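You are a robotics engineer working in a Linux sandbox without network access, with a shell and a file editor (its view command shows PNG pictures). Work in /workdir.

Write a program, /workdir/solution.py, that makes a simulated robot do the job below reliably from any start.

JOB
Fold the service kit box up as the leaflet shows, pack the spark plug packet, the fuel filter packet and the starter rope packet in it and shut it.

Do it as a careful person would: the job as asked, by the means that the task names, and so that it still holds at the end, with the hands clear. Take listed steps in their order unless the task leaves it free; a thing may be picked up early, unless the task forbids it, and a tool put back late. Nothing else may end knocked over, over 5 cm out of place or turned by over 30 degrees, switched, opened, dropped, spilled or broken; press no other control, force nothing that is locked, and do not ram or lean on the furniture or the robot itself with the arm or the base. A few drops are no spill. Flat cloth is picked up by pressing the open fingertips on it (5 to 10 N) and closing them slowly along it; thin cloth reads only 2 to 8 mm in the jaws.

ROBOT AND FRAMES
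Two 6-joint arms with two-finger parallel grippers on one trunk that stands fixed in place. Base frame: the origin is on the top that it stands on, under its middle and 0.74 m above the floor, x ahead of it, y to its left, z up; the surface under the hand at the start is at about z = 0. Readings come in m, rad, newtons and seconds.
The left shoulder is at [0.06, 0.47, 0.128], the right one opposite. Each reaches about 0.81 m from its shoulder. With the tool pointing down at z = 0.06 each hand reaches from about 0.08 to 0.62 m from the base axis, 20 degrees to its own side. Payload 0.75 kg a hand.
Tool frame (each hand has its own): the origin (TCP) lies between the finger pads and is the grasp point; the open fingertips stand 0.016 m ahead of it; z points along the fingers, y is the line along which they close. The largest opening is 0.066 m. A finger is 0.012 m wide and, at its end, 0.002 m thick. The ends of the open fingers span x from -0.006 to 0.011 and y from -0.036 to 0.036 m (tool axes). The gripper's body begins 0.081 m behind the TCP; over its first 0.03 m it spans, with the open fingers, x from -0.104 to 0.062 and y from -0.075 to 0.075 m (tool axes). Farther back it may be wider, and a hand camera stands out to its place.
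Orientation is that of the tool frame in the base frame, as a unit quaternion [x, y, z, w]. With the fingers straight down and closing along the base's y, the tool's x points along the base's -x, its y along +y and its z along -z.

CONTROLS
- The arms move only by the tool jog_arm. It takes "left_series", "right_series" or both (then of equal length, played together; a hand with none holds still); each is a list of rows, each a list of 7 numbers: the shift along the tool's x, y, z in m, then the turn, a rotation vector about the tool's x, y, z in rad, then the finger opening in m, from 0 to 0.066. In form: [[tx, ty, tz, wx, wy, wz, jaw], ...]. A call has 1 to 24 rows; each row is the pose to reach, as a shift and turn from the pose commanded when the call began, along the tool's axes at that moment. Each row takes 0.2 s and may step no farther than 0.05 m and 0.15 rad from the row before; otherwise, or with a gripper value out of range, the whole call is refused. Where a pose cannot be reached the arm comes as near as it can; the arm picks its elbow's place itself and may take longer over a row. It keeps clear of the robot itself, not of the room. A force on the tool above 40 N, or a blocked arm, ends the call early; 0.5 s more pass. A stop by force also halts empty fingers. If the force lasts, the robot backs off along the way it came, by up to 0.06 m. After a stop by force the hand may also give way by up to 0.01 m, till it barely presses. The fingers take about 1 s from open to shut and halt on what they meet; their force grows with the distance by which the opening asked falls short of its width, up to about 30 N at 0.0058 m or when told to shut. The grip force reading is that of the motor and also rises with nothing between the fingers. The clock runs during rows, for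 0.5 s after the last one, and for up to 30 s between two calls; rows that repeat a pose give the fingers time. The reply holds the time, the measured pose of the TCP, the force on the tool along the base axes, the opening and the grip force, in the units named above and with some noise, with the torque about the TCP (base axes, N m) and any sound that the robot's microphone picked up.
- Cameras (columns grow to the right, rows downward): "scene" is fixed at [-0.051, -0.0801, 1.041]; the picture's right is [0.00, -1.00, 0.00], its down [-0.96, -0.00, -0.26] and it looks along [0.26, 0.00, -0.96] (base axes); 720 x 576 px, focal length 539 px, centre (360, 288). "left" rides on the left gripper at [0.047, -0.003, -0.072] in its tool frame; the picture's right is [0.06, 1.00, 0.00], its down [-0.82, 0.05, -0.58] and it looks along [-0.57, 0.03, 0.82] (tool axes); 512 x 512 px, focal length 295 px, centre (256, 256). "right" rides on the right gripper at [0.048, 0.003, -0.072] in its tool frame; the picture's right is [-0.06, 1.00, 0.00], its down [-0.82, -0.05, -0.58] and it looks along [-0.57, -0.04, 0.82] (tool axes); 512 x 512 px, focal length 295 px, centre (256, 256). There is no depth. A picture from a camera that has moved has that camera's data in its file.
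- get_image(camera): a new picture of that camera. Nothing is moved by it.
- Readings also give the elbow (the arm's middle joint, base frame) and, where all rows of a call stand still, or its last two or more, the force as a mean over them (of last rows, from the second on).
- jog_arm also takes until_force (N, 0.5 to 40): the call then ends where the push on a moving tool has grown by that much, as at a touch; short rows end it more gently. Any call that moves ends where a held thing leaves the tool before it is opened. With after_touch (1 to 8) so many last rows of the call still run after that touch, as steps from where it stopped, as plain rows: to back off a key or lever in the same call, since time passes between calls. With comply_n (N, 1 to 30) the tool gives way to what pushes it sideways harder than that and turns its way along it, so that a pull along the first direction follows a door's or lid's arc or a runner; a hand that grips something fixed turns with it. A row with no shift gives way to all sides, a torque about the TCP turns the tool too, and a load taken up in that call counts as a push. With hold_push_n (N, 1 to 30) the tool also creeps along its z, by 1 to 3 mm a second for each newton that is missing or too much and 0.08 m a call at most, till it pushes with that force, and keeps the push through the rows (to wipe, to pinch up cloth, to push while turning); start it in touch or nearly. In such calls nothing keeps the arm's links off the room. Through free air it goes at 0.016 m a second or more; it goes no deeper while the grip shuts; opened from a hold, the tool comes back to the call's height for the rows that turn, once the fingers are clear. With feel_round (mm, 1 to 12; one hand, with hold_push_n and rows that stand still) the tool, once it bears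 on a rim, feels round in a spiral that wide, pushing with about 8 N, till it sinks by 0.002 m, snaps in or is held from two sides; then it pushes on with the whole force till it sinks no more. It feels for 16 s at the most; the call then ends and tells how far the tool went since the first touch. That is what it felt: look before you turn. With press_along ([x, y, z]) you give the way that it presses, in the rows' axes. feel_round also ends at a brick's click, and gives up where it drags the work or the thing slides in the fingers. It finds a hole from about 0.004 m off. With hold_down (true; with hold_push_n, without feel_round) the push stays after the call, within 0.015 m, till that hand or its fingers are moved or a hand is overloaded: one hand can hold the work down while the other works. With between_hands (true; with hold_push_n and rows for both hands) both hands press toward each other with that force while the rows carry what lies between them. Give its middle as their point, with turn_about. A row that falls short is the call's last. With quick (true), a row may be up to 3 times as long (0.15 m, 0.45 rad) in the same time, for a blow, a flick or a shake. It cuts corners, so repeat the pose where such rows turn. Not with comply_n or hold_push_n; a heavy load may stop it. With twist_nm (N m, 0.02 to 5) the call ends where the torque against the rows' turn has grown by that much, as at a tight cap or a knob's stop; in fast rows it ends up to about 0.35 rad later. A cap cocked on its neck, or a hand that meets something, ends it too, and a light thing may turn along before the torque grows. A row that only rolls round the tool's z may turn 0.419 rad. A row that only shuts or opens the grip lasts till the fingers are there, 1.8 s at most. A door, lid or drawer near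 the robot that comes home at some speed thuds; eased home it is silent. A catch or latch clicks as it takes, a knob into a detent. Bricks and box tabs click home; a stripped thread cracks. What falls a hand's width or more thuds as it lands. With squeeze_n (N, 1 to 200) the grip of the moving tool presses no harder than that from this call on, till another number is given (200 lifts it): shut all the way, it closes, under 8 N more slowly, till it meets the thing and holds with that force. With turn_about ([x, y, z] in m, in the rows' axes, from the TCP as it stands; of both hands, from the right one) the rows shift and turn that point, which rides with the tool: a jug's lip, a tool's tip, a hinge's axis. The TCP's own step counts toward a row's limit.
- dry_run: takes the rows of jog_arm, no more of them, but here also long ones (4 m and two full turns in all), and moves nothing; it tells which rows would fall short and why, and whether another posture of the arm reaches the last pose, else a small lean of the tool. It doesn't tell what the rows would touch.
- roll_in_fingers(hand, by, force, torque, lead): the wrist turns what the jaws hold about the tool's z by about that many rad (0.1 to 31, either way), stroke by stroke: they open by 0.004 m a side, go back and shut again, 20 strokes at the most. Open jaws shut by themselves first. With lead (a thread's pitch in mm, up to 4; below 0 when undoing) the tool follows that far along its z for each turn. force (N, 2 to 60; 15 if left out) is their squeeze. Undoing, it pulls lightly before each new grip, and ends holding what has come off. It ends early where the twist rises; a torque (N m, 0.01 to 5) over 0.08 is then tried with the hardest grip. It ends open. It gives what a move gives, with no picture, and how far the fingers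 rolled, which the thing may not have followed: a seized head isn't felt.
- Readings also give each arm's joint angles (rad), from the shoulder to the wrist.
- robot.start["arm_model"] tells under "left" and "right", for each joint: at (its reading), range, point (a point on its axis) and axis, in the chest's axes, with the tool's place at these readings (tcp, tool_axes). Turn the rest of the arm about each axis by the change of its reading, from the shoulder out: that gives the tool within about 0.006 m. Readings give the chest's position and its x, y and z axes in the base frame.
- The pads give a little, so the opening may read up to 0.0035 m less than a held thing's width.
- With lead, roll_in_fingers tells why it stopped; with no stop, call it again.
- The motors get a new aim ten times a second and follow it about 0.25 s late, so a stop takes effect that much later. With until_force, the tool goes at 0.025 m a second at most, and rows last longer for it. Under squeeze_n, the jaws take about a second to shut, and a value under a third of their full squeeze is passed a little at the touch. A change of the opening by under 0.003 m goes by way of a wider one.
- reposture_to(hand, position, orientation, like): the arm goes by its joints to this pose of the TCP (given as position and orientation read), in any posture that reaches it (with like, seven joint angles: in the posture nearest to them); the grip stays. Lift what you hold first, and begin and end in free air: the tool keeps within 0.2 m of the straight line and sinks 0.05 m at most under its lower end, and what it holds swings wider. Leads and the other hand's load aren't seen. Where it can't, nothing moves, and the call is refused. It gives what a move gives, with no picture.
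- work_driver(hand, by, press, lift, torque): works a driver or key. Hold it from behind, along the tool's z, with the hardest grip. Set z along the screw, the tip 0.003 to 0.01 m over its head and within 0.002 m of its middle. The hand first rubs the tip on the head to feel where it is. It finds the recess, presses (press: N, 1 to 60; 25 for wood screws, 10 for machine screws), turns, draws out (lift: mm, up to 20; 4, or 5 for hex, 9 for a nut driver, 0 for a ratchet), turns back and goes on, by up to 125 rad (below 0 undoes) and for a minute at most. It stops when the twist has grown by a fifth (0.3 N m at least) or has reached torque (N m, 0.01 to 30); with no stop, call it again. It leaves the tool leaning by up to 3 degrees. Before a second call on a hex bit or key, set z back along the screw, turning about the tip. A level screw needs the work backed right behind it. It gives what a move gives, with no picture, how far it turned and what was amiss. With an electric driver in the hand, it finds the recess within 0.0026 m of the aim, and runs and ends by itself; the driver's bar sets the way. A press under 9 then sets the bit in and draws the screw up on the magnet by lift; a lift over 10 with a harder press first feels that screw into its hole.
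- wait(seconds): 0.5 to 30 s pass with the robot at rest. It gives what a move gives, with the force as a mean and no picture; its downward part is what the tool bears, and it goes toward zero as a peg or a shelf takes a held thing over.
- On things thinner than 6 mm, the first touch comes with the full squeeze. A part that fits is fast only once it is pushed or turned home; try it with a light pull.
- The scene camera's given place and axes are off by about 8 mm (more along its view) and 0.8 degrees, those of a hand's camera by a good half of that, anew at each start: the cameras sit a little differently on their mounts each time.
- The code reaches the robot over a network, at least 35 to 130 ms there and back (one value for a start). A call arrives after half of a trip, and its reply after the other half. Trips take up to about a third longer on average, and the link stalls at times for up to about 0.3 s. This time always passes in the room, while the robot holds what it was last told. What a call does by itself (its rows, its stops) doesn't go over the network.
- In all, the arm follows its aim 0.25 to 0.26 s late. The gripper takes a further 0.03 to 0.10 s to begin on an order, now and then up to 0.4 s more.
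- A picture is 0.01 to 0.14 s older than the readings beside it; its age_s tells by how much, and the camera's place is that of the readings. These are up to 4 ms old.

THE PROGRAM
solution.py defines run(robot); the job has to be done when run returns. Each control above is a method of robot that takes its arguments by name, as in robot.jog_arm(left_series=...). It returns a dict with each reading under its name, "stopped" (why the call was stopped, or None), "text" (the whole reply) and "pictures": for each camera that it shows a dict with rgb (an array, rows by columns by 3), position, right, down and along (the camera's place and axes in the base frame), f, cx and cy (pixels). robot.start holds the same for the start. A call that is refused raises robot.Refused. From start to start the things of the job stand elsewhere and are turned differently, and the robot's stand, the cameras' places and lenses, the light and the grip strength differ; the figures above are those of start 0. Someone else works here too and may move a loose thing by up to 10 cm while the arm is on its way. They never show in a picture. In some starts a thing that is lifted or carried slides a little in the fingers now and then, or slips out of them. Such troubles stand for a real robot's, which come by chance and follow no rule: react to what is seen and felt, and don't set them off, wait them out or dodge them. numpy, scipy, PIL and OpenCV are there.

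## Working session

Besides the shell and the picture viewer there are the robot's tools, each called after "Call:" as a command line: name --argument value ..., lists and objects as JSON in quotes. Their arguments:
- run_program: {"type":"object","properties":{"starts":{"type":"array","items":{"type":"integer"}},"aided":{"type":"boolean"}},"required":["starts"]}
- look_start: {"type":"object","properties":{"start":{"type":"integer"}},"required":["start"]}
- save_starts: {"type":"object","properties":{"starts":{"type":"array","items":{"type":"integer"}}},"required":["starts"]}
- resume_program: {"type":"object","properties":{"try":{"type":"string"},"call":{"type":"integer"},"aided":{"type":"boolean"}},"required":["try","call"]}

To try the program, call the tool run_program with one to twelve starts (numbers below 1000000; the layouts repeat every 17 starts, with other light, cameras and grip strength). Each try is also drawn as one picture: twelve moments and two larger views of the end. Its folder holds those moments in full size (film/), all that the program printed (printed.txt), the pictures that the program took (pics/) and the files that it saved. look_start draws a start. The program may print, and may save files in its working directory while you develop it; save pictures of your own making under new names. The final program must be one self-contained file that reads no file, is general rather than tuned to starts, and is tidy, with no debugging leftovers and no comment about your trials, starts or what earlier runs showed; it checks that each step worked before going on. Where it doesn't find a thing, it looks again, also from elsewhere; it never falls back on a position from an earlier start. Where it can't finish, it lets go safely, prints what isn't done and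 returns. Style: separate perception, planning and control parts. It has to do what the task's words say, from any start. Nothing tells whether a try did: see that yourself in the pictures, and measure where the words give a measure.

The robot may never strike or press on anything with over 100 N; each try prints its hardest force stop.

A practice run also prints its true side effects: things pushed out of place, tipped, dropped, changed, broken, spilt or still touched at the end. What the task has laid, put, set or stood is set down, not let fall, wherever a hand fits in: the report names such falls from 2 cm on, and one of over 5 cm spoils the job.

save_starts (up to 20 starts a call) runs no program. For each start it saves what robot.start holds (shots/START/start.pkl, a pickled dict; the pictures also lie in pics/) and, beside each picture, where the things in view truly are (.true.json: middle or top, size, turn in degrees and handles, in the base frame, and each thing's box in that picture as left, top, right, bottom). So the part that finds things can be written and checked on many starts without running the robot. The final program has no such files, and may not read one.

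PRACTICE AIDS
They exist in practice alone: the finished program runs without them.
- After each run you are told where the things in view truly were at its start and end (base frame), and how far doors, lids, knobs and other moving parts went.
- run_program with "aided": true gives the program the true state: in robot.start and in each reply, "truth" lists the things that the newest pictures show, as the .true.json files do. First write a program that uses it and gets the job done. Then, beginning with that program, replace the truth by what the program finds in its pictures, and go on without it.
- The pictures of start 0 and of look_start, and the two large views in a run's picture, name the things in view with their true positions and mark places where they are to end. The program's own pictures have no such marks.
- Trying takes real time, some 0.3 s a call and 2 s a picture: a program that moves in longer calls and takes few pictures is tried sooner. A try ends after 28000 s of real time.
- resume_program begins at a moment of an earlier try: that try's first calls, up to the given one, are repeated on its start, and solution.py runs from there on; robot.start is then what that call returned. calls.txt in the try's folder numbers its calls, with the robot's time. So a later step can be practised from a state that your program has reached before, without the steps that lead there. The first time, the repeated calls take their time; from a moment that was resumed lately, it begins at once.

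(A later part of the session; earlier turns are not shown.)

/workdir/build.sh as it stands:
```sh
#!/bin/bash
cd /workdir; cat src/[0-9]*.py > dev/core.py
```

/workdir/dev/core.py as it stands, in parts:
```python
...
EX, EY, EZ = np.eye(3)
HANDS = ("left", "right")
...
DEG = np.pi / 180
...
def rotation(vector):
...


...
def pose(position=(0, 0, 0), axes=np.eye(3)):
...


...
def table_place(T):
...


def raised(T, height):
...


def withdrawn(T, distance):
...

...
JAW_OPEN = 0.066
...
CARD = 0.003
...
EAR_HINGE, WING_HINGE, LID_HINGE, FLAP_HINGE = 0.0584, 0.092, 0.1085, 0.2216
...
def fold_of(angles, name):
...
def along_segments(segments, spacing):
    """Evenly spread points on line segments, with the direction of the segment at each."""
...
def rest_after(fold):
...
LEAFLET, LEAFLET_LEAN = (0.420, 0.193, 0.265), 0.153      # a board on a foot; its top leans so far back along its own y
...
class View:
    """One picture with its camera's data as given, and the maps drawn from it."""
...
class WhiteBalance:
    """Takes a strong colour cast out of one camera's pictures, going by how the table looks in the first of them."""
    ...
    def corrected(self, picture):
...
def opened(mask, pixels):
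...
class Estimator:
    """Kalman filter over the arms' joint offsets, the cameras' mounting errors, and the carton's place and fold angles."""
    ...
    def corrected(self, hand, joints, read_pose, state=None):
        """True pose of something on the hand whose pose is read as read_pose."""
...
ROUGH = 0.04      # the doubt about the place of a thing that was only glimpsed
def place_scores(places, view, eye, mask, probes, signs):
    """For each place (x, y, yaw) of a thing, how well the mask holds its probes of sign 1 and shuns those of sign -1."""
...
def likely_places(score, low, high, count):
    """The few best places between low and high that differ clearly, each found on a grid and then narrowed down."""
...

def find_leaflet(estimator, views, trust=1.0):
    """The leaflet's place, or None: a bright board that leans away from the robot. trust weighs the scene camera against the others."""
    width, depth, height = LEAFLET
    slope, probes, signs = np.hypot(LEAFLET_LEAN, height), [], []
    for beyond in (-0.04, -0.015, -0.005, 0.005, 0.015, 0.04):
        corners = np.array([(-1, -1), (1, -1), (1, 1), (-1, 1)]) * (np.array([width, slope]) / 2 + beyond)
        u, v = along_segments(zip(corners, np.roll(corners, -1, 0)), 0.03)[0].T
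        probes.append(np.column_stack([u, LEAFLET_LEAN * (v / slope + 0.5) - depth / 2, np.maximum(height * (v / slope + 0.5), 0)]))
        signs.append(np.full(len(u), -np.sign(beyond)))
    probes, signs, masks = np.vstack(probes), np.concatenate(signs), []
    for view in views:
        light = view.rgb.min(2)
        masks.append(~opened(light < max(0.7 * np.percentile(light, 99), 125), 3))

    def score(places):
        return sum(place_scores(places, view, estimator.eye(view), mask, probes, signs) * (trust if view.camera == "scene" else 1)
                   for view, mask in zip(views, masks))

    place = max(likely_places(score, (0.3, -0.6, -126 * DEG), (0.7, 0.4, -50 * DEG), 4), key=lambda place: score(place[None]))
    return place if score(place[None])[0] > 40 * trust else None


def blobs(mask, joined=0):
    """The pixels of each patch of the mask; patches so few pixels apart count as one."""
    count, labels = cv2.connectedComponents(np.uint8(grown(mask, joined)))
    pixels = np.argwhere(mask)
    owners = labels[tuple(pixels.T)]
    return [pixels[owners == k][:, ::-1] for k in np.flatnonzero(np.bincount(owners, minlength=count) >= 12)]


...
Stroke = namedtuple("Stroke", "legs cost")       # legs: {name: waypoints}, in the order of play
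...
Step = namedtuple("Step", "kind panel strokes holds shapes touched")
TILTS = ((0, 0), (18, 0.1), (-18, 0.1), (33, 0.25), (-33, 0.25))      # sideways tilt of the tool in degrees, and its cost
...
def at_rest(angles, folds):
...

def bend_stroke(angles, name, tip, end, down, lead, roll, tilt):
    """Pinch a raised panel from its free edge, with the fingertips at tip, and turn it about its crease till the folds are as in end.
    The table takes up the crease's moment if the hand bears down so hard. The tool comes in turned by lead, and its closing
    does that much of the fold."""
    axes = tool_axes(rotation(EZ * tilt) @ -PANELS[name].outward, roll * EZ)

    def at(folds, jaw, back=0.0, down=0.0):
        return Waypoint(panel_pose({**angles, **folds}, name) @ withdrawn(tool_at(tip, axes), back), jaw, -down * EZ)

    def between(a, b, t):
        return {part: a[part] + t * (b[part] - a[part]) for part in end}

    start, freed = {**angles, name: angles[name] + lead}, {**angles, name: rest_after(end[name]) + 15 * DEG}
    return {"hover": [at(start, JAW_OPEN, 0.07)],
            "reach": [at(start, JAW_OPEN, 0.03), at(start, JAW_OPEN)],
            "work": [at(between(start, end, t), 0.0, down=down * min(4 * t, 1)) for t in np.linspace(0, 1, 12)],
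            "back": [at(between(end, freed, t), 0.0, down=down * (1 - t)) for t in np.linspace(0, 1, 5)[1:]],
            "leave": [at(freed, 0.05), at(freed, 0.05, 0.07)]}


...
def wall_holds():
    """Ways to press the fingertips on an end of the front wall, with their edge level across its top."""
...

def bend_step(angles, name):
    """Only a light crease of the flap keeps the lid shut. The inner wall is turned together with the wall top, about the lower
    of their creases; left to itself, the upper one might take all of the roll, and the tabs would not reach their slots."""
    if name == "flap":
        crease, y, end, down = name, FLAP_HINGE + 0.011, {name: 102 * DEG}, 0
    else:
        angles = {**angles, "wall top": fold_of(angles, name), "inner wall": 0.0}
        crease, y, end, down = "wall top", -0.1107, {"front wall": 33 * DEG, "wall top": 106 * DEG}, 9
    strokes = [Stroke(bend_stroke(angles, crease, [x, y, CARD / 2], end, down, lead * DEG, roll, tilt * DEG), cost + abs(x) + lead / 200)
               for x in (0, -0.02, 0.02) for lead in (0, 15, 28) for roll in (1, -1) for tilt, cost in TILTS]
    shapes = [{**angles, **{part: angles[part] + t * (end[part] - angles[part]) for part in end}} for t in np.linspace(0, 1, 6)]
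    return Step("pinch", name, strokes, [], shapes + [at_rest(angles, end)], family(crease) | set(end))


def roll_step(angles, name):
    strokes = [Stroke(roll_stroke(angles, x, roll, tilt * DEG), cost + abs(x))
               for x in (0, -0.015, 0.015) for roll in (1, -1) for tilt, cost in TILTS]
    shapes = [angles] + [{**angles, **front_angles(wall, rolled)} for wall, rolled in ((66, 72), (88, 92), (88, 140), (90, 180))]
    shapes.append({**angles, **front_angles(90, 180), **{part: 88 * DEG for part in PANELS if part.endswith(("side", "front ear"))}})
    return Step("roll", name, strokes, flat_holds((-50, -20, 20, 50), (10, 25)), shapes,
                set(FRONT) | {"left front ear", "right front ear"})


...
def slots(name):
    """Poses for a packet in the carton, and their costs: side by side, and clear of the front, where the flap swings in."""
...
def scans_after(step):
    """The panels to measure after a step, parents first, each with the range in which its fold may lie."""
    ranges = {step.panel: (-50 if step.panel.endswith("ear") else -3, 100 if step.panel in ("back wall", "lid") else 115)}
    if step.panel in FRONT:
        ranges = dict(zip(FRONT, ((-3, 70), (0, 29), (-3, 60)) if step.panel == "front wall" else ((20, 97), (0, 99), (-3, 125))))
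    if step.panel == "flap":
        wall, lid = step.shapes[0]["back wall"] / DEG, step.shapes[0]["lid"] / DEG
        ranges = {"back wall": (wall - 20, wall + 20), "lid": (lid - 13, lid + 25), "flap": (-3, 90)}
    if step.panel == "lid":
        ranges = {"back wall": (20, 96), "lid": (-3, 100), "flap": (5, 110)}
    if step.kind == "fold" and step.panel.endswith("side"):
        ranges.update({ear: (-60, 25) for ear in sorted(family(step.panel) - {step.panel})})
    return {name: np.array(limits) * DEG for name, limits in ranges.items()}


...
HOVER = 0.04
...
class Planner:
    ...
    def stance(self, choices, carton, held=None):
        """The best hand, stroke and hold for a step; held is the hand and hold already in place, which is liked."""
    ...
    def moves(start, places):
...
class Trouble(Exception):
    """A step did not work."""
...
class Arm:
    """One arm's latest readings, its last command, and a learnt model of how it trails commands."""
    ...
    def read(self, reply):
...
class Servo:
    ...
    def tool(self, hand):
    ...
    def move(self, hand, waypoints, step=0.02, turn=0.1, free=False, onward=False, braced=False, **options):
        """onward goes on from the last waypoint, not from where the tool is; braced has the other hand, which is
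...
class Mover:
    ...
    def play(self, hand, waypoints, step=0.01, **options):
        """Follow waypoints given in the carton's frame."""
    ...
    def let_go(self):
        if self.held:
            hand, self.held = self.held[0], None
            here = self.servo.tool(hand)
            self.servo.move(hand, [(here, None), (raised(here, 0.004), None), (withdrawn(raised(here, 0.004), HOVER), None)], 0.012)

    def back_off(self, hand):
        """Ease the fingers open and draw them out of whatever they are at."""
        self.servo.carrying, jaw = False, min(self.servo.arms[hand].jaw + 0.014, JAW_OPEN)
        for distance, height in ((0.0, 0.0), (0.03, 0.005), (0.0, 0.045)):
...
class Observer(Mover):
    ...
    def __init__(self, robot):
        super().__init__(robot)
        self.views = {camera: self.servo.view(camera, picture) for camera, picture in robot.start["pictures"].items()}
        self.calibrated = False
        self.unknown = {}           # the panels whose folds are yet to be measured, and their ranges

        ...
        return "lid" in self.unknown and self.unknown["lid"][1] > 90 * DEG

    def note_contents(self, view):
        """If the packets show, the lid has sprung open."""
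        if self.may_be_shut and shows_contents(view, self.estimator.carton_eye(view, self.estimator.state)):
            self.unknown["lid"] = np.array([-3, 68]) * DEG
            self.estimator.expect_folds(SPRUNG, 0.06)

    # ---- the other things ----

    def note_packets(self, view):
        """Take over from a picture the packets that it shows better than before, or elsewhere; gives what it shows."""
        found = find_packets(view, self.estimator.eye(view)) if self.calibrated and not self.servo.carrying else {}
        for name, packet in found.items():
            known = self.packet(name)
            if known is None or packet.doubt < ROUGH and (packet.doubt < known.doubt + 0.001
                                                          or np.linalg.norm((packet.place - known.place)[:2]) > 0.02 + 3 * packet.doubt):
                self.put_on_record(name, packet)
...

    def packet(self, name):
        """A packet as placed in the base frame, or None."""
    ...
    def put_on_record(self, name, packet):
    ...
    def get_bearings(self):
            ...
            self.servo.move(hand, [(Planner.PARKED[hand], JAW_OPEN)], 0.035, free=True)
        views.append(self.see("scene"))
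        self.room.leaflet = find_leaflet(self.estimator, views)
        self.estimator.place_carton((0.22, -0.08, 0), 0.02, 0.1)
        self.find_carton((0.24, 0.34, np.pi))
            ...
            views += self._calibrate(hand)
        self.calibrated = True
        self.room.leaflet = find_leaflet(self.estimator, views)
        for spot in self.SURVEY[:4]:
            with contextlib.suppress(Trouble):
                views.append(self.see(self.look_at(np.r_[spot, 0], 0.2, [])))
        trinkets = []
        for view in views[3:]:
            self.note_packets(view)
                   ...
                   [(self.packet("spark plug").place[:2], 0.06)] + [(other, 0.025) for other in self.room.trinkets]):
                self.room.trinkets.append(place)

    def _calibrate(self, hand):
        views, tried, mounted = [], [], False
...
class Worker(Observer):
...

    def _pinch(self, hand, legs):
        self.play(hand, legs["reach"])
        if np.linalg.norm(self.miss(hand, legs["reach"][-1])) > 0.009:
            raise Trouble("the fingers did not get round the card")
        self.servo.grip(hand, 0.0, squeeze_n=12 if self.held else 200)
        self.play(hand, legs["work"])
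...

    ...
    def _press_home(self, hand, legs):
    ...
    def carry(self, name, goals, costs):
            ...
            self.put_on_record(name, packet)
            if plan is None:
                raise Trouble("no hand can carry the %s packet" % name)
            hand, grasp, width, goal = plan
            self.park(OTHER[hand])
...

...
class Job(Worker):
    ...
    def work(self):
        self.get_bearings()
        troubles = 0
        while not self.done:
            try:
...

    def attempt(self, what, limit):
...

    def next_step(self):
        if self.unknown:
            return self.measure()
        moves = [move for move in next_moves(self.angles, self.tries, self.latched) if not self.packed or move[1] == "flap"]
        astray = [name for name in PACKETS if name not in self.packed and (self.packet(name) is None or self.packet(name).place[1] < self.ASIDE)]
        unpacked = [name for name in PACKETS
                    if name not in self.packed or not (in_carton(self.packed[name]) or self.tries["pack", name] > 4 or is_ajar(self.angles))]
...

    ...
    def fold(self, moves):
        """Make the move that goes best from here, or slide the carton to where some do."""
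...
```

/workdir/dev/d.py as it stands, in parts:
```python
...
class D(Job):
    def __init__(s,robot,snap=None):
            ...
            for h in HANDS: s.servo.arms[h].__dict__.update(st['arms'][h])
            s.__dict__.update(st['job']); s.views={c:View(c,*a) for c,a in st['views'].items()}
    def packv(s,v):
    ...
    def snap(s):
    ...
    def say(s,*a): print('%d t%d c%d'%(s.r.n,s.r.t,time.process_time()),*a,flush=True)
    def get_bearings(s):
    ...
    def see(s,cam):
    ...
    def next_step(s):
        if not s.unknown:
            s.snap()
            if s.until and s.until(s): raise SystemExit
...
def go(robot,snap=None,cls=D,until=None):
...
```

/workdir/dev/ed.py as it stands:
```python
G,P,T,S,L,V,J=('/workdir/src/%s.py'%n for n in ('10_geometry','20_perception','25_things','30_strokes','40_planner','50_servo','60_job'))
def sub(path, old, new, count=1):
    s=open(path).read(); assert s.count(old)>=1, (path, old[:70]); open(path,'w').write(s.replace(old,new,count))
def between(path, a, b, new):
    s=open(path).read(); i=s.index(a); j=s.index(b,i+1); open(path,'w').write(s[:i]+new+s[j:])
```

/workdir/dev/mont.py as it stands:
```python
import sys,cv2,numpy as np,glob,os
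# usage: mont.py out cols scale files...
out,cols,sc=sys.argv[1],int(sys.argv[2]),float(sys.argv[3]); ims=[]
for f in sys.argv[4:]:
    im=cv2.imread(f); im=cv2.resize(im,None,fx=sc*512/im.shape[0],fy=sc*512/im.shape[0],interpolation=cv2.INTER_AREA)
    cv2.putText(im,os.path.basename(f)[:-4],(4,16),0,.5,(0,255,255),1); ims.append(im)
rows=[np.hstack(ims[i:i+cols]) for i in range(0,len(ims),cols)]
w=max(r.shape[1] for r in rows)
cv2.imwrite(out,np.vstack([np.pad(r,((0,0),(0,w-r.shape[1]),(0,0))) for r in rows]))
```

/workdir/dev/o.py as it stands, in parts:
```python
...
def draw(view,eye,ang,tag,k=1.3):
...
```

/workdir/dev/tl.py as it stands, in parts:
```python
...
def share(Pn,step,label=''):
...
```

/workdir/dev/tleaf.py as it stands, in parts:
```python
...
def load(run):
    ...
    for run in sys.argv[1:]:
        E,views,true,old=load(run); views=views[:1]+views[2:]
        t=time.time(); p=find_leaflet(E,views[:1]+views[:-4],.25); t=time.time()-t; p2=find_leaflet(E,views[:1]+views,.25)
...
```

View /workdir/v/m.png

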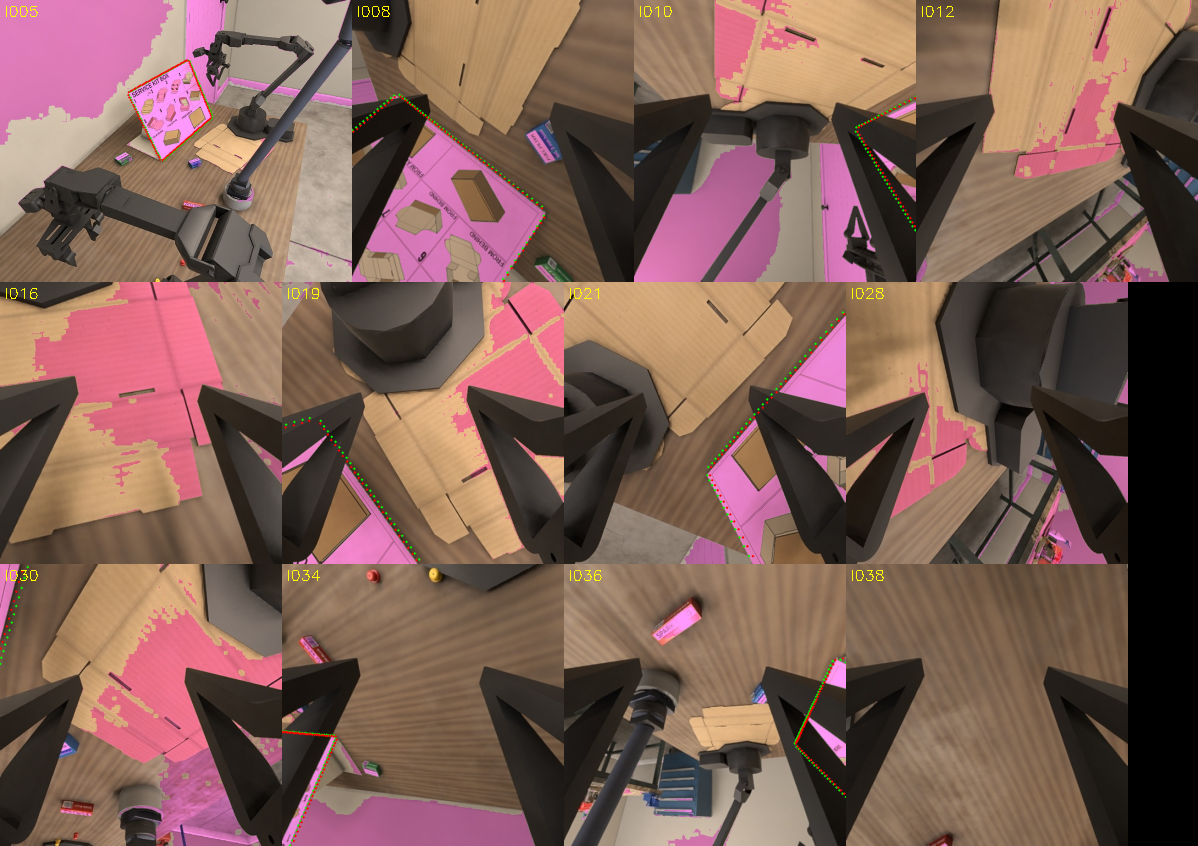

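```bash
cd /workdir && cat > /tmp/e4.py <<'EOF'
import sys; sys.path.insert(0,'dev')
from ed import *
s=open(T).read()
a=s.index('def find_leaflet('); b=s.index('def blobs(')
s=s[:a]+'''def find_leaflet(estimator, views, trust=1.0):
    """The leaflet's place, or None: a bright board that leans away from the robot. trust weighs the scene camera against the others."""
    width, depth, height = LEAFLET
    slope = np.hypot(LEAFLET_LEAN, height)

    def ring(beyond):
        corners = np.array([(-1, -1), (1, -1), (1, 1), (-1, 1)]) * (np.array([width, slope]) / 2 + beyond)
        u, v = along_segments(zip(corners, np.roll(corners, -1, 0)), 0.035)[0].T
        return np.column_stack([u, LEAFLET_LEAN * (v / slope + 0.5) - depth / 2, np.maximum(height * (v / slope + 0.5), 0)])

    def score(places):
        return sum(place_scores(places, *test) for test in tests)

    inner, outer = (np.vstack([ring(side * beyond) for beyond in (0.005, 0.015, 0.035)]) for side in (-1, 1))
    tests = []
    for view in views:
        light, eye, weight = view.rgb.min(2), estimator.eye(view), trust if view.camera == "scene" else 1
        bright = np.float32(~opened(light < max(0.7 * np.percentile(light, 99), 125), 3))
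        # dark inside the outline tells more than dark outside it
        tests += [(view, eye, 1.5 * bright - 0.5, inner, np.full(len(inner), weight)), (view, eye, 0.7 * bright + 0.3, outer, np.full(len(outer), -weight))]
    place = max(likely_places(score, (0.3, -0.6, -126 * DEG), (0.7, 0.4, -50 * DEG), 4), key=lambda place: score(place[None]))
    return place if score(place[None])[0] > 25 * trust else None


'''+s[b:]
open(T,'w').write(s)
EOF
python /tmp/e4.py; ./build.sh; python - <<'EOF'
import re
s=open('/workdir/dev/tleaf.py').read()
s=s.replace("        E,views,true,old=load(run);","        if not glob.glob('/workdir/runs/%s/snap*.pkl'%run): continue\n        E,views,true,old=load(run);")
open('/workdir/dev/tleaf.py','w').write(s)
EOF
(python dev/tleaf.py 096_start203 $(cd runs; ls -d 090*) > /tmp/a.txt &  python dev/tleaf.py $(cd runs; ls -d 094*) > /tmp/b.txt; wait); cat /tmp/a.txt /tmp/b.txt; cat dev/tt.py | head -30
```

```text
096_start203 15 old [-118.  121.    4.] new [5. 8. 1.] [2. 3. 1.] 3.0
090_start18 13 old [4. 8. 1.] new [3. 3. 1.] [2. 3. 1.] 2.5
090_start19 13 old [ 6. -2.  0.] new [ 8. -4. -1.] [ 3. -3.  2.] 2.7
090_start20 13 old [ 5. -4. -2.] new [ 5. -5. -1.] [ 4. -4. -1.] 2.6
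090_start22 13 old [4. 2. 0.] new [ -8. -72.   0.] [ 4. -5.  0.] 2.8
090_start24 13 old [ 1.  6. -1.] new [ 2.  4. -0.] [ 4.  4. -0.] 2.4
090_start25 13 old [ 4. -5. -1.] new [ 4. -5. -1.] [ 3. -6. -1.] 2.3
090_start27 13 old [ 5. -7. -2.] new [ 5. -5. -1.] [ 4. -7. -1.] 2.3
090_start28 17 old [ 2.  3. -0.] new [ 3.  2. -0.] [ 1. -0.  0.] 4.5
090_start29 13 old [6. 6. 1.] new [6. 6. 1.] [6. 6. 1.] 3.4
090_start31 13 old [ 3.  5. -0.] new [3. 5. 0.] [2. 1. 1.] 2.6
090_start32 13 old [4. 3. 1.] new [5. 2. 1.] [-1.  3.  1.] 3.1
094_start102 13 old [ 4.  1. -0.] new [6. 0. 0.] [6. 1. 0.] 2.4
094_start104 13 old [ 5. -3. -1.] new [ 6. -6. -0.] [ 3. -1.  1.] 2.5
094_start106 13 old [ 2. -3. -1.] new [ 1. -8. -1.] [ 2. -6. -1.] 2.7
094_start107 13 old [ 4. -2.  0.] new [ 5. -1.  0.] [ 5. -1. -0.] 2.6
094_start108 13 old [ 0. -1. -1.] new [ 0. -3. -0.] [ 2. -4. -1.] 3.1
094_start109 13 old [-1.  6. -1.] new [1. 4. 0.] [ 1.  6. -0.] 2.4
094_start111 13 old [ 2.  1. -1.] new [ 4.  1. -0.] [3. 1. 0.] 2.4
094_start117 13 old [ 4.  2. -0.] new [ 5.  1. -0.] [ 3. -1. -0.] 2.8
094_start118 13 old [3. 5. 1.] new [5. 4. 1.] [3. 2. 1.] 2.8
094_start25 13 old [ 5. -6. -1.] new [ 5. -5. -1.] [ 4. -6. -0.] 2.6
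094_start28 13 old [-2.  1. -0.] new [ 1. -3. -0.] [ 1. -6.  0.] 3.5
094_start30 13 old [16. 10.  0.] new [16. 12.  1.] [17.  7.  1.] 7.3
from tf import *
from t_plan import truth,pl
np.set_printoptions(precision=0,suppress=True,linewidth=220)
def d3(a,b,sym=2*np.pi): d=np.array(a)-b; d[2]=(d[2]+sym/2)%sym-sym/2; return d*[1e3,1e3,1/DEG]
for n in map(int,sys.argv[1:]) if sys.argv[1:] else range(17):
    V,st=start_views(n); T=truth(n); E=Estimator(); v=V['scene']
    t=time.time(); f=seek_carton(E,v,(0,-.4,-np.pi),(.44,.24,np.pi)); t1=time.time()-t
    s='%d carton %.0f %.2f %s %.1fs'%(n,f.matched,f.share,d3(f.state[30:33],pl(T['service kit box'])),t1)
    t=time.time(); L=find_leaflet(E,[v]); s+=' leaf %s %.1fs'%(L if L is None else d3(L,pl(T['box leaflet'])),time.time()-t)
    t=time.time(); P=find_packets(v,E.eye(v)); s+=' '+' '.join('%s%s%s'%(k[:4],d3(p.place,pl(T[k+' packet']),np.pi),'' if p.size==PACKETS[k] else 'SIDE') for k,p in P.items())+' %.1fs'%(time.time()-t)
    print(s); print('      tips',[p*1e3 for p in find_trinkets(v,E.eye(v))],'true',[np.array(t['centre'][:2])*1e3 for k,t in T.items() if 'spray' in k], *[(h,k[:4],d3(p.place,pl(T[k+' packet']),np.pi),p.size==PACKETS[k]) for h in HANDS for k,p in find_packets(V[h],E.eye(V[h])).items()])
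```

```bash
cd /workdir && cat > /tmp/e5.py <<'EOF'
import sys; sys.path.insert(0,'dev')
from ed import *
sub(T,'''    return place if score(place[None])[0] > 25 * trust else None''','''    draw = np.random.default_rng(0)
    for spread in (0.08, 0.05, 0.03, 0.01):      # the place is least sure along the board
        tries = place + draw.normal(0, [0.005, 0.005, 1.5 * DEG], (400, 3)) + np.outer(draw.normal(0, spread, 400), rotation(place[2] * EZ)[:, 0])
        place = max(place, tries[score(tries).argmax()], key=lambda place: score(place[None]))
    return place if score(place[None])[0] > 25 * trust else None''')
EOF
python /tmp/e5.py; ./build.sh; (python dev/tleaf.py 096_start203 090_start22 094_start30 090_start28 094_start106 094_start25 090_start19 > /tmp/a.txt & cat > /tmp/t8.py <<'EOF'
import sys; sys.path.insert(0,'/workdir/dev')
from d import *
import json
out=[]
for dd in sorted(glob.glob('/workdir/shots/*/start.pkl'),key=lambda p:int(p.split('/')[-2])):
    n=int(dd.split('/')[-2]); st=pickle.load(open(dd,'rb')); E=Estimator(); views=[]
    for cam,p in st['pictures'].items():
        p=WhiteBalance().corrected(p)
        if cam=='scene': views+= [View(cam,p)]*2
        else:
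            a=Arm(cam); a.read(st); views.append(View(cam,p,a.read_joints,a.read_pose))
    t=[t for f in glob.glob('/workdir/shots/%d/**/*.true.json'%n,recursive=True) for t in (lambda j:j if isinstance(j,list) else j.get('things',[]))(json.load(open(f))) if t['name']=='box leaflet']
    L=find_leaflet(E,views)
    if not t: out.append('%d:?'%n); continue
    t=t[0]; e=None if L is None else Planner.moves(np.r_[t['centre'][:2],t['yaw']*DEG],L)*[1e3,1e3,1/DEG]
    out.append('%d:%s'%(n,'None' if e is None else '%.0f/%.0f'%(np.hypot(*e[:2]),e[2])))
print(' '.join(out))
EOF
python /tmp/t8.py; wait); cat /tmp/a.txt
```

```text
0:4/-1 1:11/0 2:11/-0 3:15/-0 4:19/-0 5:254/28 6:9/-0 7:12/-1 8:3/2 9:19/-1 10:12/-0 11:21/1 12:13/-1 13:12/-0 14:15/2 15:14/1 16:0/0 30:17/-1 100:9/-1 101:24/0 102:19/0 103:9/-0 104:15/-2 105:24/-1 106:? 107:29/1 108:10/-2 109:30/-1 110:7/0 111:23/-1 112:15/-1 113:25/-0 114:27/1 115:30/1 116:2/1 117:23/1 118:24/1 119:8/-0 120:12/-0 121:22/-1 122:19/-1 123:? 124:12/-1 125:1/1 126:6/0 127:19/-1 128:19/-1 129:33/0 130:21/0 131:10/-0 132:16/1 133:23/1 134:7/1 135:15/0 136:25/-0 137:10/1 138:18/-1 139:6/-0 140:? 141:21/-2 142:12/1 143:15/-0 144:4/1 145:6/-1 146:16/-2 147:298/41 148:18/-0 149:35/-1 150:25/-2 151:9/-1 152:11/1 153:10/0 154:12/2 155:10/0 156:14/0 157:16/-2 158:23/-2
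096_start203 15 old [-118.  121.    4.] new [ 3. 14. -1.] [1. 3. 1.] 4.0
090_start22 13 old [4. 2. 0.] new [ 5. -3.  1.] [ 4. -3.  1.] 3.0
094_start30 13 old [16. 10.  0.] new [14. 14.  0.] [14.  9.  1.] 3.2
090_start28 17 old [ 2.  3. -0.] new [ 2.  3. -1.] [1. 2. 0.] 4.1
094_start106 13 old [ 2. -3. -1.] new [-1. -5. -1.] [ 0. -5. -1.] 2.7
094_start25 13 old [ 5. -6. -1.] new [ 5. -3. -1.] [ 5. -8.  0.] 2.6
090_start19 13 old [ 6. -2.  0.] new [ 8. -4. -1.] [ 3. -5.  1.] 3.2
```

```bash
cd /workdir && sed -i 's/L=find_leaflet(E,views)/L=find_leaflet(E,views,float(sys.argv[1]))/; s/^    n=int(dd.split(.\/.)\[-2\]); /    n=int(dd.split("\/")[-2])\n    if n not in (5,147,149,129,109,115,107,124,141,158,101,130,135): continue\n    /' /tmp/t8.py; python /tmp/t8.py 3 & python /tmp/t8.py 10; wait; python dev/mont.py v/m.png 6 0.4 shots/5/pics/*.png shots/147/pics/*.png 2>/dev/null || ls shots/5
```

```text
5:256/28 101:24/0 107:29/0 109:27/-1 115:25/2 124:11/1 129:32/-2 130:21/0 135:14/-0 141:22/-2 147:50/-1 149:36/-2 158:21/-1
5:256/28 101:23/0 107:29/0 109:25/-1 115:30/0 124:13/1 129:35/-0 130:21/0 135:16/-0 141:22/-2 147:56/-2 149:36/-2 158:24/-1
```

```bash
cd /workdir && python dev/mont.py v/m.png 4 0.55 $(ls shots/5/*.png shots/5/pics/*.png shots/147/*.png shots/147/pics/*.png 2>/dev/null | head -8); ls shots/5 shots/5/pics | head
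```

```text
shots/5:
pics
start.pkl

shots/5/pics:
000_left.json
000_left.png
000_left.true.json
000_right.json
000_right.png
```

View /workdir/v/m.png

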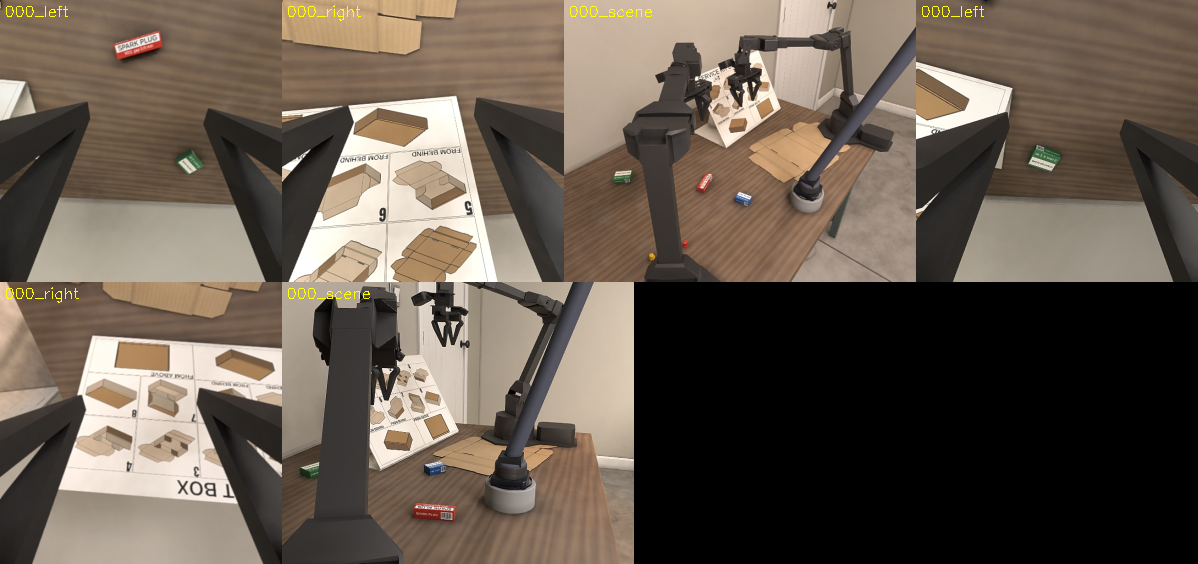

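```bash
cd /workdir && cat > /tmp/t9.py <<'EOF'
import sys; sys.path.insert(0,'/workdir/dev')
from d import *
import json
out=[]
for run in sorted(glob.glob('/workdir/runs/%s_start*'%sys.argv[1])):
    n=int(run.split('start')[1]); E=Estimator(); views=[]; W={c:WhiteBalance() for c in ('scene',)+HANDS}
    for f in sorted(glob.glob(run+'/pics/*.png'))[:4]:
        cam=f[:-4].split('_')[-1]; p=json.load(open(f[:-3]+'json')); p['rgb']=cv2.imread(f)[:,:,::-1]
        views.append(View(cam,W[cam].corrected(p),np.array([0,0,1,0,1,0.]),np.eye(4)))
    t=[t for f in glob.glob('/workdir/shots/%d/**/*.true.json'%(n%17),recursive=True) for t in (lambda j:j if isinstance(j,list) else j.get('things',[]))(json.load(open(f))) if t['name']=='box leaflet'][0]
    s='%d:'%n
    for tr in (1,3):
        L=find_leaflet(E,views,tr); e=None if L is None else Planner.moves(np.r_[t['centre'][:2],t['yaw']*DEG],L)*[1e3,1e3,1/DEG]
        s+='None ' if e is None else '%.0f/%.0f '%(np.hypot(*e[:2]),e[2])
    out.append(s)
print(' '.join(out))
EOF
python /tmp/t9.py 095 & python /tmp/t9.py 094; wait; python /tmp/t9.py 090 & python /tmp/t9.py 081; wait
```

```text
102:22/-0 21/-0  104:17/-1 19/-1  106:18/-2 13/-1  107:29/1 29/0  108:13/-1 12/-0  109:23/-0 21/-0  111:24/-1 36/-1  117:20/1 20/1  118:28/1 23/1  25:22/-0 22/-1  28:17/-1 16/-0  30:16/-1 16/-1 
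200:24/0 22/0  201:21/0 21/0  202:26/-0 27/-0  203:89/2 85/2  204:16/-0 14/-1  205:20/-0 20/0  206:15/-1 15/-0  207:18/0 16/0  208:32/-3 37/-4  209:34/2 34/1  210:2/-0 3/0  211:20/-1 20/0 
18:10/2 10/2  19:20/0 20/-1  20:17/-0 13/-1  22:15/1 15/0  24:19/-1 19/-1  25:22/-0 22/-1  27:7/-1 8/0  28:17/-1 16/-0  29:26/-3 27/-2  30:16/-1 16/-1  31:22/0 23/0  32:5/0 6/1 
0:3/-1 2/-1  1:17/1 14/-0  13:12/-0 10/-0  14:12/-0 14/0  15:11/1 12/1  16:2/1 2/0  3:14/-0 14/-0  4:18/-0 17/-0  5:16/-0 12/-1  6:6/0 9/-0  7:11/-0 13/0  9:20/-1 18/-1 
```

```bash
cd /workdir && cat > /tmp/e6.py <<'EOF'
import sys; sys.path.insert(0,'dev')
from ed import *
sub(J,'''            here = self.servo.tool(hand)
            self.servo.move(hand, [(here, None), (raised(here, 0.004), None), (withdrawn(raised(here, 0.004), HOVER), None)], 0.012)
''','''            here = self.servo.tool(hand)
            try:
                self.servo.move(hand, [(here, None), (raised(here, 0.004), None), (withdrawn(raised(here, 0.004), HOVER), None)], 0.012)
            except Trouble:
                self.back_off(hand)
''')
sub(J,'''        self.calibrated = False
''','''        self.calibrated = self.oriented = False
''')
sub(J,'''        views.append(self.see("scene"))
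        self.room.leaflet = find_leaflet(self.estimator, views)
''','''        views.append(self.see("scene"))
        self.note_leaflet(views)
''')
sub(J,'''        self.calibrated = True
        self.room.leaflet = find_leaflet(self.estimator, views)
''','''        self.calibrated = True
        self.note_leaflet(views)
''')
sub(J,'''        trinkets = []
        for view in views[3:]:''','''        self.note_leaflet(views)
        trinkets = []
        for view in views[3:]:''')
sub(J,'''                self.room.trinkets.append(place)
''','''                self.room.trinkets.append(place)
        self.oriented = True
''')
sub(J,'''    # ---- the other things ----

''','''    # ---- the other things ----

    def note_leaflet(self, views):
        place = find_leaflet(self.estimator, views, 0.3 if self.calibrated else 1.0)
        self.room.leaflet = self.room.leaflet if place is None else place

''')
sub(J,'''        self.get_bearings()
        troubles = 0
''','''        troubles = 0
''')
sub(J,'''    def next_step(self):
        if self.unknown:
''','''    def next_step(self):
        if not self.oriented:
            self.attempt(("look", "finding the things"), 3)
            return self.get_bearings()
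        if self.unknown:
''')
sub(J,'''            if plan is None:
                raise Trouble("no hand can carry''','''            if plan is None:
                self.put_on_record(name, packet._replace(doubt=ROUGH))
                raise Trouble("no hand can carry''')
sub(J,'''    def _pinch(self, hand, legs):
''','''    def _bend(self, hand, legs):
        self._pinch(hand, legs, 200)

    def _pinch(self, hand, legs, squeeze=12):
''')
sub(J,"squeeze_n=12 if self.held else 200)","squeeze_n=squeeze)")
sub(S,'''def bend_stroke(angles, name, tip, end, down, lead, roll, tilt):
    """Pinch a raised panel from its free edge, with the fingertips at tip, and turn it about its crease till the folds are as in end.
    The table takes up the crease's moment if the hand bears down so hard. The tool comes in turned by lead, and its closing
    does that much of the fold."""''','''def bend_stroke(angles, name, tip, end, freed, down, lead, roll, tilt):
    """Pinch a raised panel from its free edge, with the fingertips at tip, turn it about its crease till the folds are as in end,
    and let it go when they are as in freed. The table takes up the crease's moment if the hand bears down so hard.
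    The tool comes in turned by lead, and its closing does that much of the fold."""''')
sub(S,'''    start, freed = {**angles, name: angles[name] + lead}, {**angles, name: rest_after(end[name]) + 15 * DEG}
''','''    start, freed = {**angles, name: angles[name] + lead}, {**angles, **freed, name: rest_after(end[name]) + 15 * DEG}
''')
s=open(S).read()
a=s.index('def bend_step('); b=s.index('def roll_step(')
s=s[:a]+'''def bend_step(angles, name):
    """Only a light crease of the flap keeps the lid shut. The inner wall is turned together with the wall top, about the lower
    of their creases; left to itself, the upper one might take all of the roll, and the tabs would not reach their slots."""
    freed, holds = {}, []
    if name == "flap":
        crease, y, end, down = name, FLAP_HINGE + 0.011, {name: 102 * DEG}, 0
        if angles["lid"] > 22 * DEG:      # the lid must be drawn back, or the hand would have to come from below
            end.update({"back wall": 32 * DEG, "lid": 8 * DEG})
            freed, holds = {part: (angles[part] + end[part]) / 2 for part in end}, wall_holds()
    else:
        angles = {**angles, "wall top": fold_of(angles, name), "inner wall": 0.0}
        crease, y, end, down = "wall top", -0.1107, {"front wall": 33 * DEG, "wall top": 106 * DEG}, 9
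    strokes = [Stroke(bend_stroke(angles, crease, [x, y, CARD / 2], end, freed, down, lead * DEG, roll, tilt * DEG), cost + abs(x) + lead / 200)
               for x in (0, -0.02, 0.02) for lead in (0, 15, 28) for roll in (1, -1) for tilt, cost in TILTS]
    shapes = [{**angles, **{part: angles[part] + t * (end[part] - angles[part]) for part in end}} for t in np.linspace(0, 1, 6)]
    return Step("bend", name, strokes, holds, shapes + [{**at_rest(angles, end), **{part: freed[part] for part in freed if part != name}}],
                set().union(*map(family, end)))


'''+s[b:]
s=s.replace('"lid": (lid - 13, lid + 25), "flap": (-3, 90)}','"lid": (lid / 2 - 13, lid + 25), "flap": (-3, 90)}')
s=s.replace('ranges = {"back wall": (20, 96), "lid": (-3, 100), "flap": (5, 110)}','ranges = {"back wall": (20, 96), "lid": (-3, 100), "flap": (-3, 110)}')
open(S,'w').write(s)
EOF
python /tmp/e6.py; ./build.sh; python - <<'EOF'
s=open('/workdir/dev/d.py').read()
s=s.replace("        if not s.unknown:\n            s.snap()","        if not s.unknown and s.oriented:\n            s.snap()")
s=s.replace("s.__dict__.update(st['job']);","s.__dict__.update(st['job']); s.oriented=True;")
open('/workdir/dev/d.py','w').write(s)
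EOF
cat > /tmp/t10.py <<'EOF'
import sys; sys.path.insert(0,'/workdir/dev')
from tl import *
for run in ('094_start107','094_start109'):
    n=max(int(re.findall(r'\d+',p)[-1]) for p in glob.glob('/workdir/runs/%s/snap*.pkl'%run))
    E,R,Pn=load(run,n); print(table_place(E.carton))
    for bw,lid,fl in ((50,53,29),(46,44,10),(40,25,30),(36,20,5),(55,60,38)):
        A={**E.angles,'back wall':bw*DEG,'lid':lid*DEG,'flap':fl*DEG}
        ch,_,_=share(Pn,bend_step(A,'flap'),str((bw,lid,fl))); print('   here',Pn.stance(ch,E.carton).score)
EOF
python /tmp/t10.py
```

```text
[ 0.23  0.08 -0.9 ]
(50, 53, 29) bend flap share 0.53 0.33 [0.94, 0.94, 0.94, 0.94, 0.94, 0.94] 3s
   here 0.9416666666666667
(46, 44, 10) bend flap share 0.62 0.37 [0.94, 0.94, 0.94, 0.94, 0.94, 0.94] 3s
   here 0.9416666666666667
(40, 25, 30) bend flap share 0.68 0.48 [0.94, 0.94, 0.94, 0.94, 0.94, 0.94] 3s
   here 0.9416666666666667
(36, 20, 5) bend flap share 0.76 0.55 [1.0, 1.0, 1.0, 1.0, 1.0, 1.0] 3s
   here 1.0
(55, 60, 38) bend flap share 0.39 0.13 [0.92, 0.92, 0.92, 0.92, 0.92, 0.92] 4s
   here 0.6916666666666667
[ 0.17 -0.09 -2.84]
(50, 53, 29) bend flap share 0.51 0.30 [0.94, 0.94, 0.94, 0.94, 0.94, 0.94] 4s
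   here 0.4852257813148396
(46, 44, 10) bend flap share 0.59 0.38 [0.94, 0.94, 0.94, 0.94, 0.94, 0.94] 4s
   here 0.8087111544839091
(40, 25, 30) bend flap share 0.68 0.50 [0.94, 0.94, 0.94, 0.94, 0.94, 0.94] 3s
   here 0.908711154483909
(36, 20, 5) bend flap share 0.79 0.56 [1.0, 1.0, 1.0, 1.0, 1.0, 1.0] 2s
   here 0.7344222656216621
(55, 60, 38) bend flap share 0.32 0.12 [0.92, 0.92, 0.92, 0.92, 0.92, 0.92] 5s
   here -1
```

```bash
cd /workdir && cat > /tmp/e7.py <<'EOF'
import sys; sys.path.insert(0,'dev')
from ed import *
sub(S,'''            end.update({"back wall": 32 * DEG, "lid": 8 * DEG})
            freed, holds = {part: (angles[part] + end[part]) / 2 for part in end}, wall_holds()
''','''            drawn = {"back wall": 32 * DEG, "lid": 8 * DEG}
            end, freed, holds = {**end, **drawn}, {part: (angles[part] + drawn[part]) / 2 for part in drawn}, wall_holds()
''')
sub(S,'''shapes + [{**at_rest(angles, end), **{part: freed[part] for part in freed if part != name}}],
                set().union(*map(family, end)))''','''shapes + [{**at_rest(angles, end), **freed}], set().union(*map(family, end)))''')
EOF
python /tmp/e7.py; ./build.sh; cat > solution.py <<'EOF'
import sys; sys.path.insert(0,'/workdir/dev')
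from d import *
class Sab(D):
    def _shut(s,hand,legs):
        if s.tries[shut_step,'lid']>1: return D._shut(s,hand,legs)
        s.say('   SABOTAGE')
        wide=lambda leg:[p._replace(pose=p.pose@pose([0,(JAW_OPEN-p.jaw)/2*np.sign(-p.pose[1,1]),0]),jaw=JAW_OPEN) for p in leg]
        s.play(hand,legs['reach']); s.play(hand,legs['work'],onward=True)
        s.play(hand,wide(legs['tuck']+legs['enter']),.005,onward=True)
        s.let_go(); s._press_home(hand,{**legs,'home':wide(legs['home'])})
def run(robot): go(robot,cls=Sab)
EOF
python -c "
import solution"; rm -rf __pycache__
```

```text
(no output)
```

Call:
run_program --starts '[203,205,210,212,213,214,215,216,217,218,219,225]' --aided true

```text
start 203: the program ran to its end; ended at 1759 s after 749 calls; force stops 5, the hardest at 40 N; side effects: none; picture: runs/097_start203/film.png
truly, at the start (base frame, m): service kit box middle [0.144, -0.277, 0.002], turned -168.0 degrees; spark plug packet middle [0.164, 0.001, 0.01], turned 78.0 degrees; service kit box inside top [0.144, -0.279, 0.003], turned -168.0 degrees; fuel filter packet middle [0.292, 0.038, 0.01], turned -39.0 degrees; starter rope packet middle [0.642, 0.127, 0.009], turned 154.0 degrees; service kit box left back ear middle [0.279, -0.334, 0.002], turned to 0.0 degrees (shut 90.0, open 0.0); service kit box left lid wing middle [0.286, -0.418, 0.002], turned to 0.0 degrees (shut 90.0, open 0.0); box leaflet middle [0.532, -0.196, 0.133], turned -77.0 degrees; service kit box left side middle [0.261, -0.252, 0.002], turned to 0.0 degrees (shut 90.0, open 0.0); service kit box back wall middle [0.162, -0.36, 0.002], turned to -0.0 degrees (shut 90.0, open 0.0); service kit box lid middle [0.179, -0.439, 0.002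], turned to -0.0 degrees (shut 90.0, open 0.0); service kit box left front ear middle [0.243, -0.166, 0.002], turned to -0.0 degrees (shut 90.0, open 0.0); service kit box lid flap middle [0.195, -0.512, 0.002], turned to 0.0 degrees (shut 90.0, open 0.0); service kit box front wall middle [0.126, -0.194, 0.002], turned to -0.0 degrees (shut 90.0, open 0.0); service kit box wall top middle [0.12, -0.168, 0.002], turned to -0.0 degrees (shut 90.0, open 0.0); service kit box inner wall middle [0.114, -0.142, 0.002], turned to -0.0 degrees (shut 90.0, open 0.0)
truly, at the end (base frame, m): service kit box middle [0.179, -0.099, 0.002], turned -147.0 degrees; service kit box inside top [0.18, -0.101, 0.003], turned -147.0 degrees; service kit box back wall middle [0.213, -0.152, 0.025], turned to 87.3 degrees (shut 90.0, open 0.0); service kit box right lid wing middle [0.104, -0.153, 0.031], turned to 89.5 degrees (shut 90.0, open 0.0); service kit box right side middle [0.098, -0.152, 0.025], turned to 91.5 degrees (shut 90.0, open 0.0); service kit box lid middle [0.183, -0.105, 0.049], turned to 92.7 degrees (shut 90.0, open 0.0); box leaflet middle [0.532, -0.196, 0.133], turned -77.0 degrees; spray bar board middle [0.282, 0.333, -0.197], turned -90.0 degrees
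truly, parts that move: service kit box left back ear turns from 90 (shut) to 0 (open) degrees: 0 at the start, -48.5 to 159.4 on the way, 89.4 at the end; service kit box left lid wing turns from 90 (shut) to 0 (open) degrees: 0 at the start, 0 to 172 on the way, 89.2 at the end; service kit box left side turns from 90 (shut) to 0 (open) degrees: 0 at the start, 0 to 153.1 on the way, 90.8 at the end; service kit box back wall turns from 90 (shut) to 0 (open) degrees: -0 at the start, -1.8 to 90.5 on the way, 87.3 at the end; service kit box lid turns from 90 (shut) to 0 (open) degrees: -0 at the start, -0.4 to 92.7 on the way, 92.7 at the end; service kit box left front ear turns from 90 (shut) to 0 (open) degrees: -0 at the start, -48.6 to 153.6 on the way, 89.6 at the end; service kit box lid flap turns from 90 (shut) to 0 (open) degrees: 0 at the start, 0 to 135.6 on the way, 86.8 at the end; service kit box front wall turns from 90 (shut) to 0 (open) degrees: -0 at the start, -2.6 to 90.8 on the way, 89.4 at the end
The box is folded, packed and shut.

start 205: the program ran to its end; ended at 1524 s after 649 calls; force stops 3, the hardest at 41 N; side effects: none; picture: runs/097_start205/film.png
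truly, at the start (base frame, m): service kit box middle [0.155, -0.15, 0.002], turned 98.0 degrees; spark plug packet middle [0.206, 0.146, 0.01], turned 4.0 degrees; service kit box inside top [0.154, -0.15, 0.003], turned 98.0 degrees; fuel filter packet middle [0.074, 0.08, 0.01], turned -90.0 degrees; starter rope packet middle [0.497, 0.193, 0.009], turned 32.0 degrees; service kit box inner wall middle [0.292, -0.13, 0.002], turned to -0.0 degrees (shut 90.0, open 0.0); service kit box wall top middle [0.266, -0.134, 0.002], turned to -0.0 degrees (shut 90.0, open 0.0); service kit box front wall middle [0.24, -0.138, 0.002], turned to -0.0 degrees (shut 90.0, open 0.0); service kit box right front ear middle [0.225, -0.018, 0.002], turned to -0.0 degrees (shut 90.0, open 0.0); box leaflet middle [0.499, -0.295, 0.133], turned -104.0 degrees; service kit box left front ear middle [0.259, -0.256, 0.002], turned to -0.0 degrees (shut 90.0, open 0.0); service kit box right side middle [0.138, -0.031, 0.002], turned to 0.0 degrees (shut 90.0, open 0.0); service kit box left side middle [0.172, -0.269, 0.002], turned to 0.0 degrees (shut 90.0, open 0.0); service kit box back wall middle [0.071, -0.162, 0.002], turned to -0.0 degrees (shut 90.0, open 0.0); service kit box right back ear middle [0.054, -0.043, 0.002], turned to 0.0 degrees (shut 90.0, open 0.0); service kit box left back ear middle [0.088, -0.28, 0.002], turned to 0.0 degrees (shut 90.0, open 0.0)
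truly, at the end (base frame, m): service kit box middle [0.216, 0.073, 0.002], turned -47.0 degrees; service kit box inside top [0.217, 0.074, 0.003], turned -47.0 degrees; red spray tip middle [0.18, 0.35, 0.008], turned -83.0 degrees; box leaflet middle [0.499, -0.295, 0.133], turned -104.0 degrees; service kit box left lid wing middle [0.157, 0.144, 0.03], turned to 89.3 degrees (shut 90.0, open 0.0); service kit box left side middle [0.151, 0.144, 0.025], turned to 91.4 degrees (shut 90.0, open 0.0); service kit box back wall middle [0.262, 0.115, 0.025], turned to 87.4 degrees (shut 90.0, open 0.0); service kit box lid middle [0.221, 0.078, 0.047], turned to 94.0 degrees (shut 90.0, open 0.0)
truly, parts that move: service kit box inner wall turns from 90 (shut) to 0 (open) degrees: -0 at the start, -0 to 108 on the way, 85.4 at the end; service kit box wall top turns from 90 (shut) to 0 (open) degrees: -0 at the start, -0.3 to 106.1 on the way, 93.7 at the end; service kit box front wall turns from 90 (shut) to 0 (open) degrees: -0 at the start, -2.7 to 90.3 on the way, 89.4 at the end; service kit box right front ear turns from 90 (shut) to 0 (open) degrees: -0 at the start, -57.5 to 164.6 on the way, 89.6 at the end; service kit box left front ear turns from 90 (shut) to 0 (open) degrees: -0 at the start, -55 to 160 on the way, 89.6 at the end; service kit box right side turns from 90 (shut) to 0 (open) degrees: 0 at the start, 0 to 155.8 on the way, 91.1 at the end; service kit box left side turns from 90 (shut) to 0 (open) degrees: 0 at the start, 0 to 153.2 on the way, 91.4 at the end; service kit box back wall turns from 90 (shut) to 0 (open) degrees: -0 at the start, -2.4 to 90.5 on the way, 87.4 at the end
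The box is folded, packed and shut.

start 210: the program ran to its end; ended at 1506 s after 623 calls; force stops 3, the hardest at 43 N; side effects: none; picture: runs/097_start210/film.png
truly, at the start (base frame, m): service kit box middle [0.194, -0.173, 0.002], turned 145.0 degrees; spark plug packet middle [0.295, 0.129, 0.01], turned -70.0 degrees; service kit box inside top [0.193, -0.174, 0.003], turned 145.0 degrees; fuel filter packet middle [0.094, 0.074, 0.01], turned -139.0 degrees; starter rope packet middle [0.344, 0.038, 0.009], turned -102.0 degrees; service kit box left front ear middle [0.342, -0.171, 0.002], turned to -0.0 degrees (shut 90.0, open 0.0); box leaflet middle [0.571, -0.112, 0.133], turned -82.0 degrees; service kit box left side middle [0.292, -0.242, 0.002], turned to 0.0 degrees (shut 90.0, open 0.0); service kit box wall top middle [0.259, -0.081, 0.002], turned to -0.0 degrees (shut 90.0, open 0.0); service kit box inner wall middle [0.274, -0.06, 0.002], turned to -0.0 degrees (shut 90.0, open 0.0); service kit box front wall middle [0.243, -0.103, 0.002], turned to -0.0 degrees (shut 90.0, open 0.0); service kit box left back ear middle [0.243, -0.311, 0.002], turned to 0.0 degrees (shut 90.0, open 0.0); service kit box right front ear middle [0.146, -0.032, 0.002], turned to -0.0 degrees (shut 90.0, open 0.0); service kit box back wall middle [0.145, -0.242, 0.002], turned to -0.0 degrees (shut 90.0, open 0.0); service kit box left lid wing middle [0.186, -0.373, 0.002], turned to 0.0 degrees (shut 90.0, open 0.0); service kit box right side middle [0.096, -0.103, 0.002], turned to 0.0 degrees (shut 90.0, open 0.0)
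truly, at the end (base frame, m): service kit box inside top [0.273, -0.061, 0.003], turned 108.0 degrees; yellow spray tip middle [0.22, 0.43, 0.008], turned -95.0 degrees; red spray tip middle [0.18, 0.35, 0.008], turned -83.0 degrees; service kit box left lid wing middle [0.298, -0.15, 0.028], turned to 87.8 degrees (shut 90.0, open 0.0); service kit box left side middle [0.304, -0.152, 0.025], turned to 89.8 degrees (shut 90.0, open 0.0); service kit box back wall middle [0.215, -0.079, 0.025], turned to 87.5 degrees (shut 90.0, open 0.0); service kit box lid middle [0.268, -0.062, 0.045], turned to 95.7 degrees (shut 90.0, open 0.0)
truly, parts that move: service kit box left front ear turns from 90 (shut) to 0 (open) degrees: -0 at the start, -49.6 to 161.9 on the way, 89.6 at the end; service kit box left side turns from 90 (shut) to 0 (open) degrees: 0 at the start, 0 to 153.7 on the way, 89.8 at the end; service kit box wall top turns from 90 (shut) to 0 (open) degrees: -0 at the start, -0.6 to 106.5 on the way, 91.7 at the end; service kit box inner wall turns from 90 (shut) to 0 (open) degrees: -0 at the start, -0.7 to 108.5 on the way, 87.4 at the end; service kit box front wall turns from 90 (shut) to 0 (open) degrees: -0 at the start, -0.8 to 90.6 on the way, 89.4 at the end; service kit box left back ear turns from 90 (shut) to 0 (open) degrees: 0 at the start, -49.5 to 160.2 on the way, 89.4 at the end; service kit box right front ear turns from 90 (shut) to 0 (open) degrees: -0 at the start, -75.4 to 157.8 on the way, 89.7 at the end; service kit box back wall turns from 90 (shut) to 0 (open) degrees: -0 at the start, -0.4 to 90.5 on the way, 87.5 at the end
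The box is folded, packed and shut.

start 212: the program ran to its end; ended at 1702 s after 701 calls; force stops 2, the hardest at 40 N; side effects: none; picture: runs/097_start212/film.png
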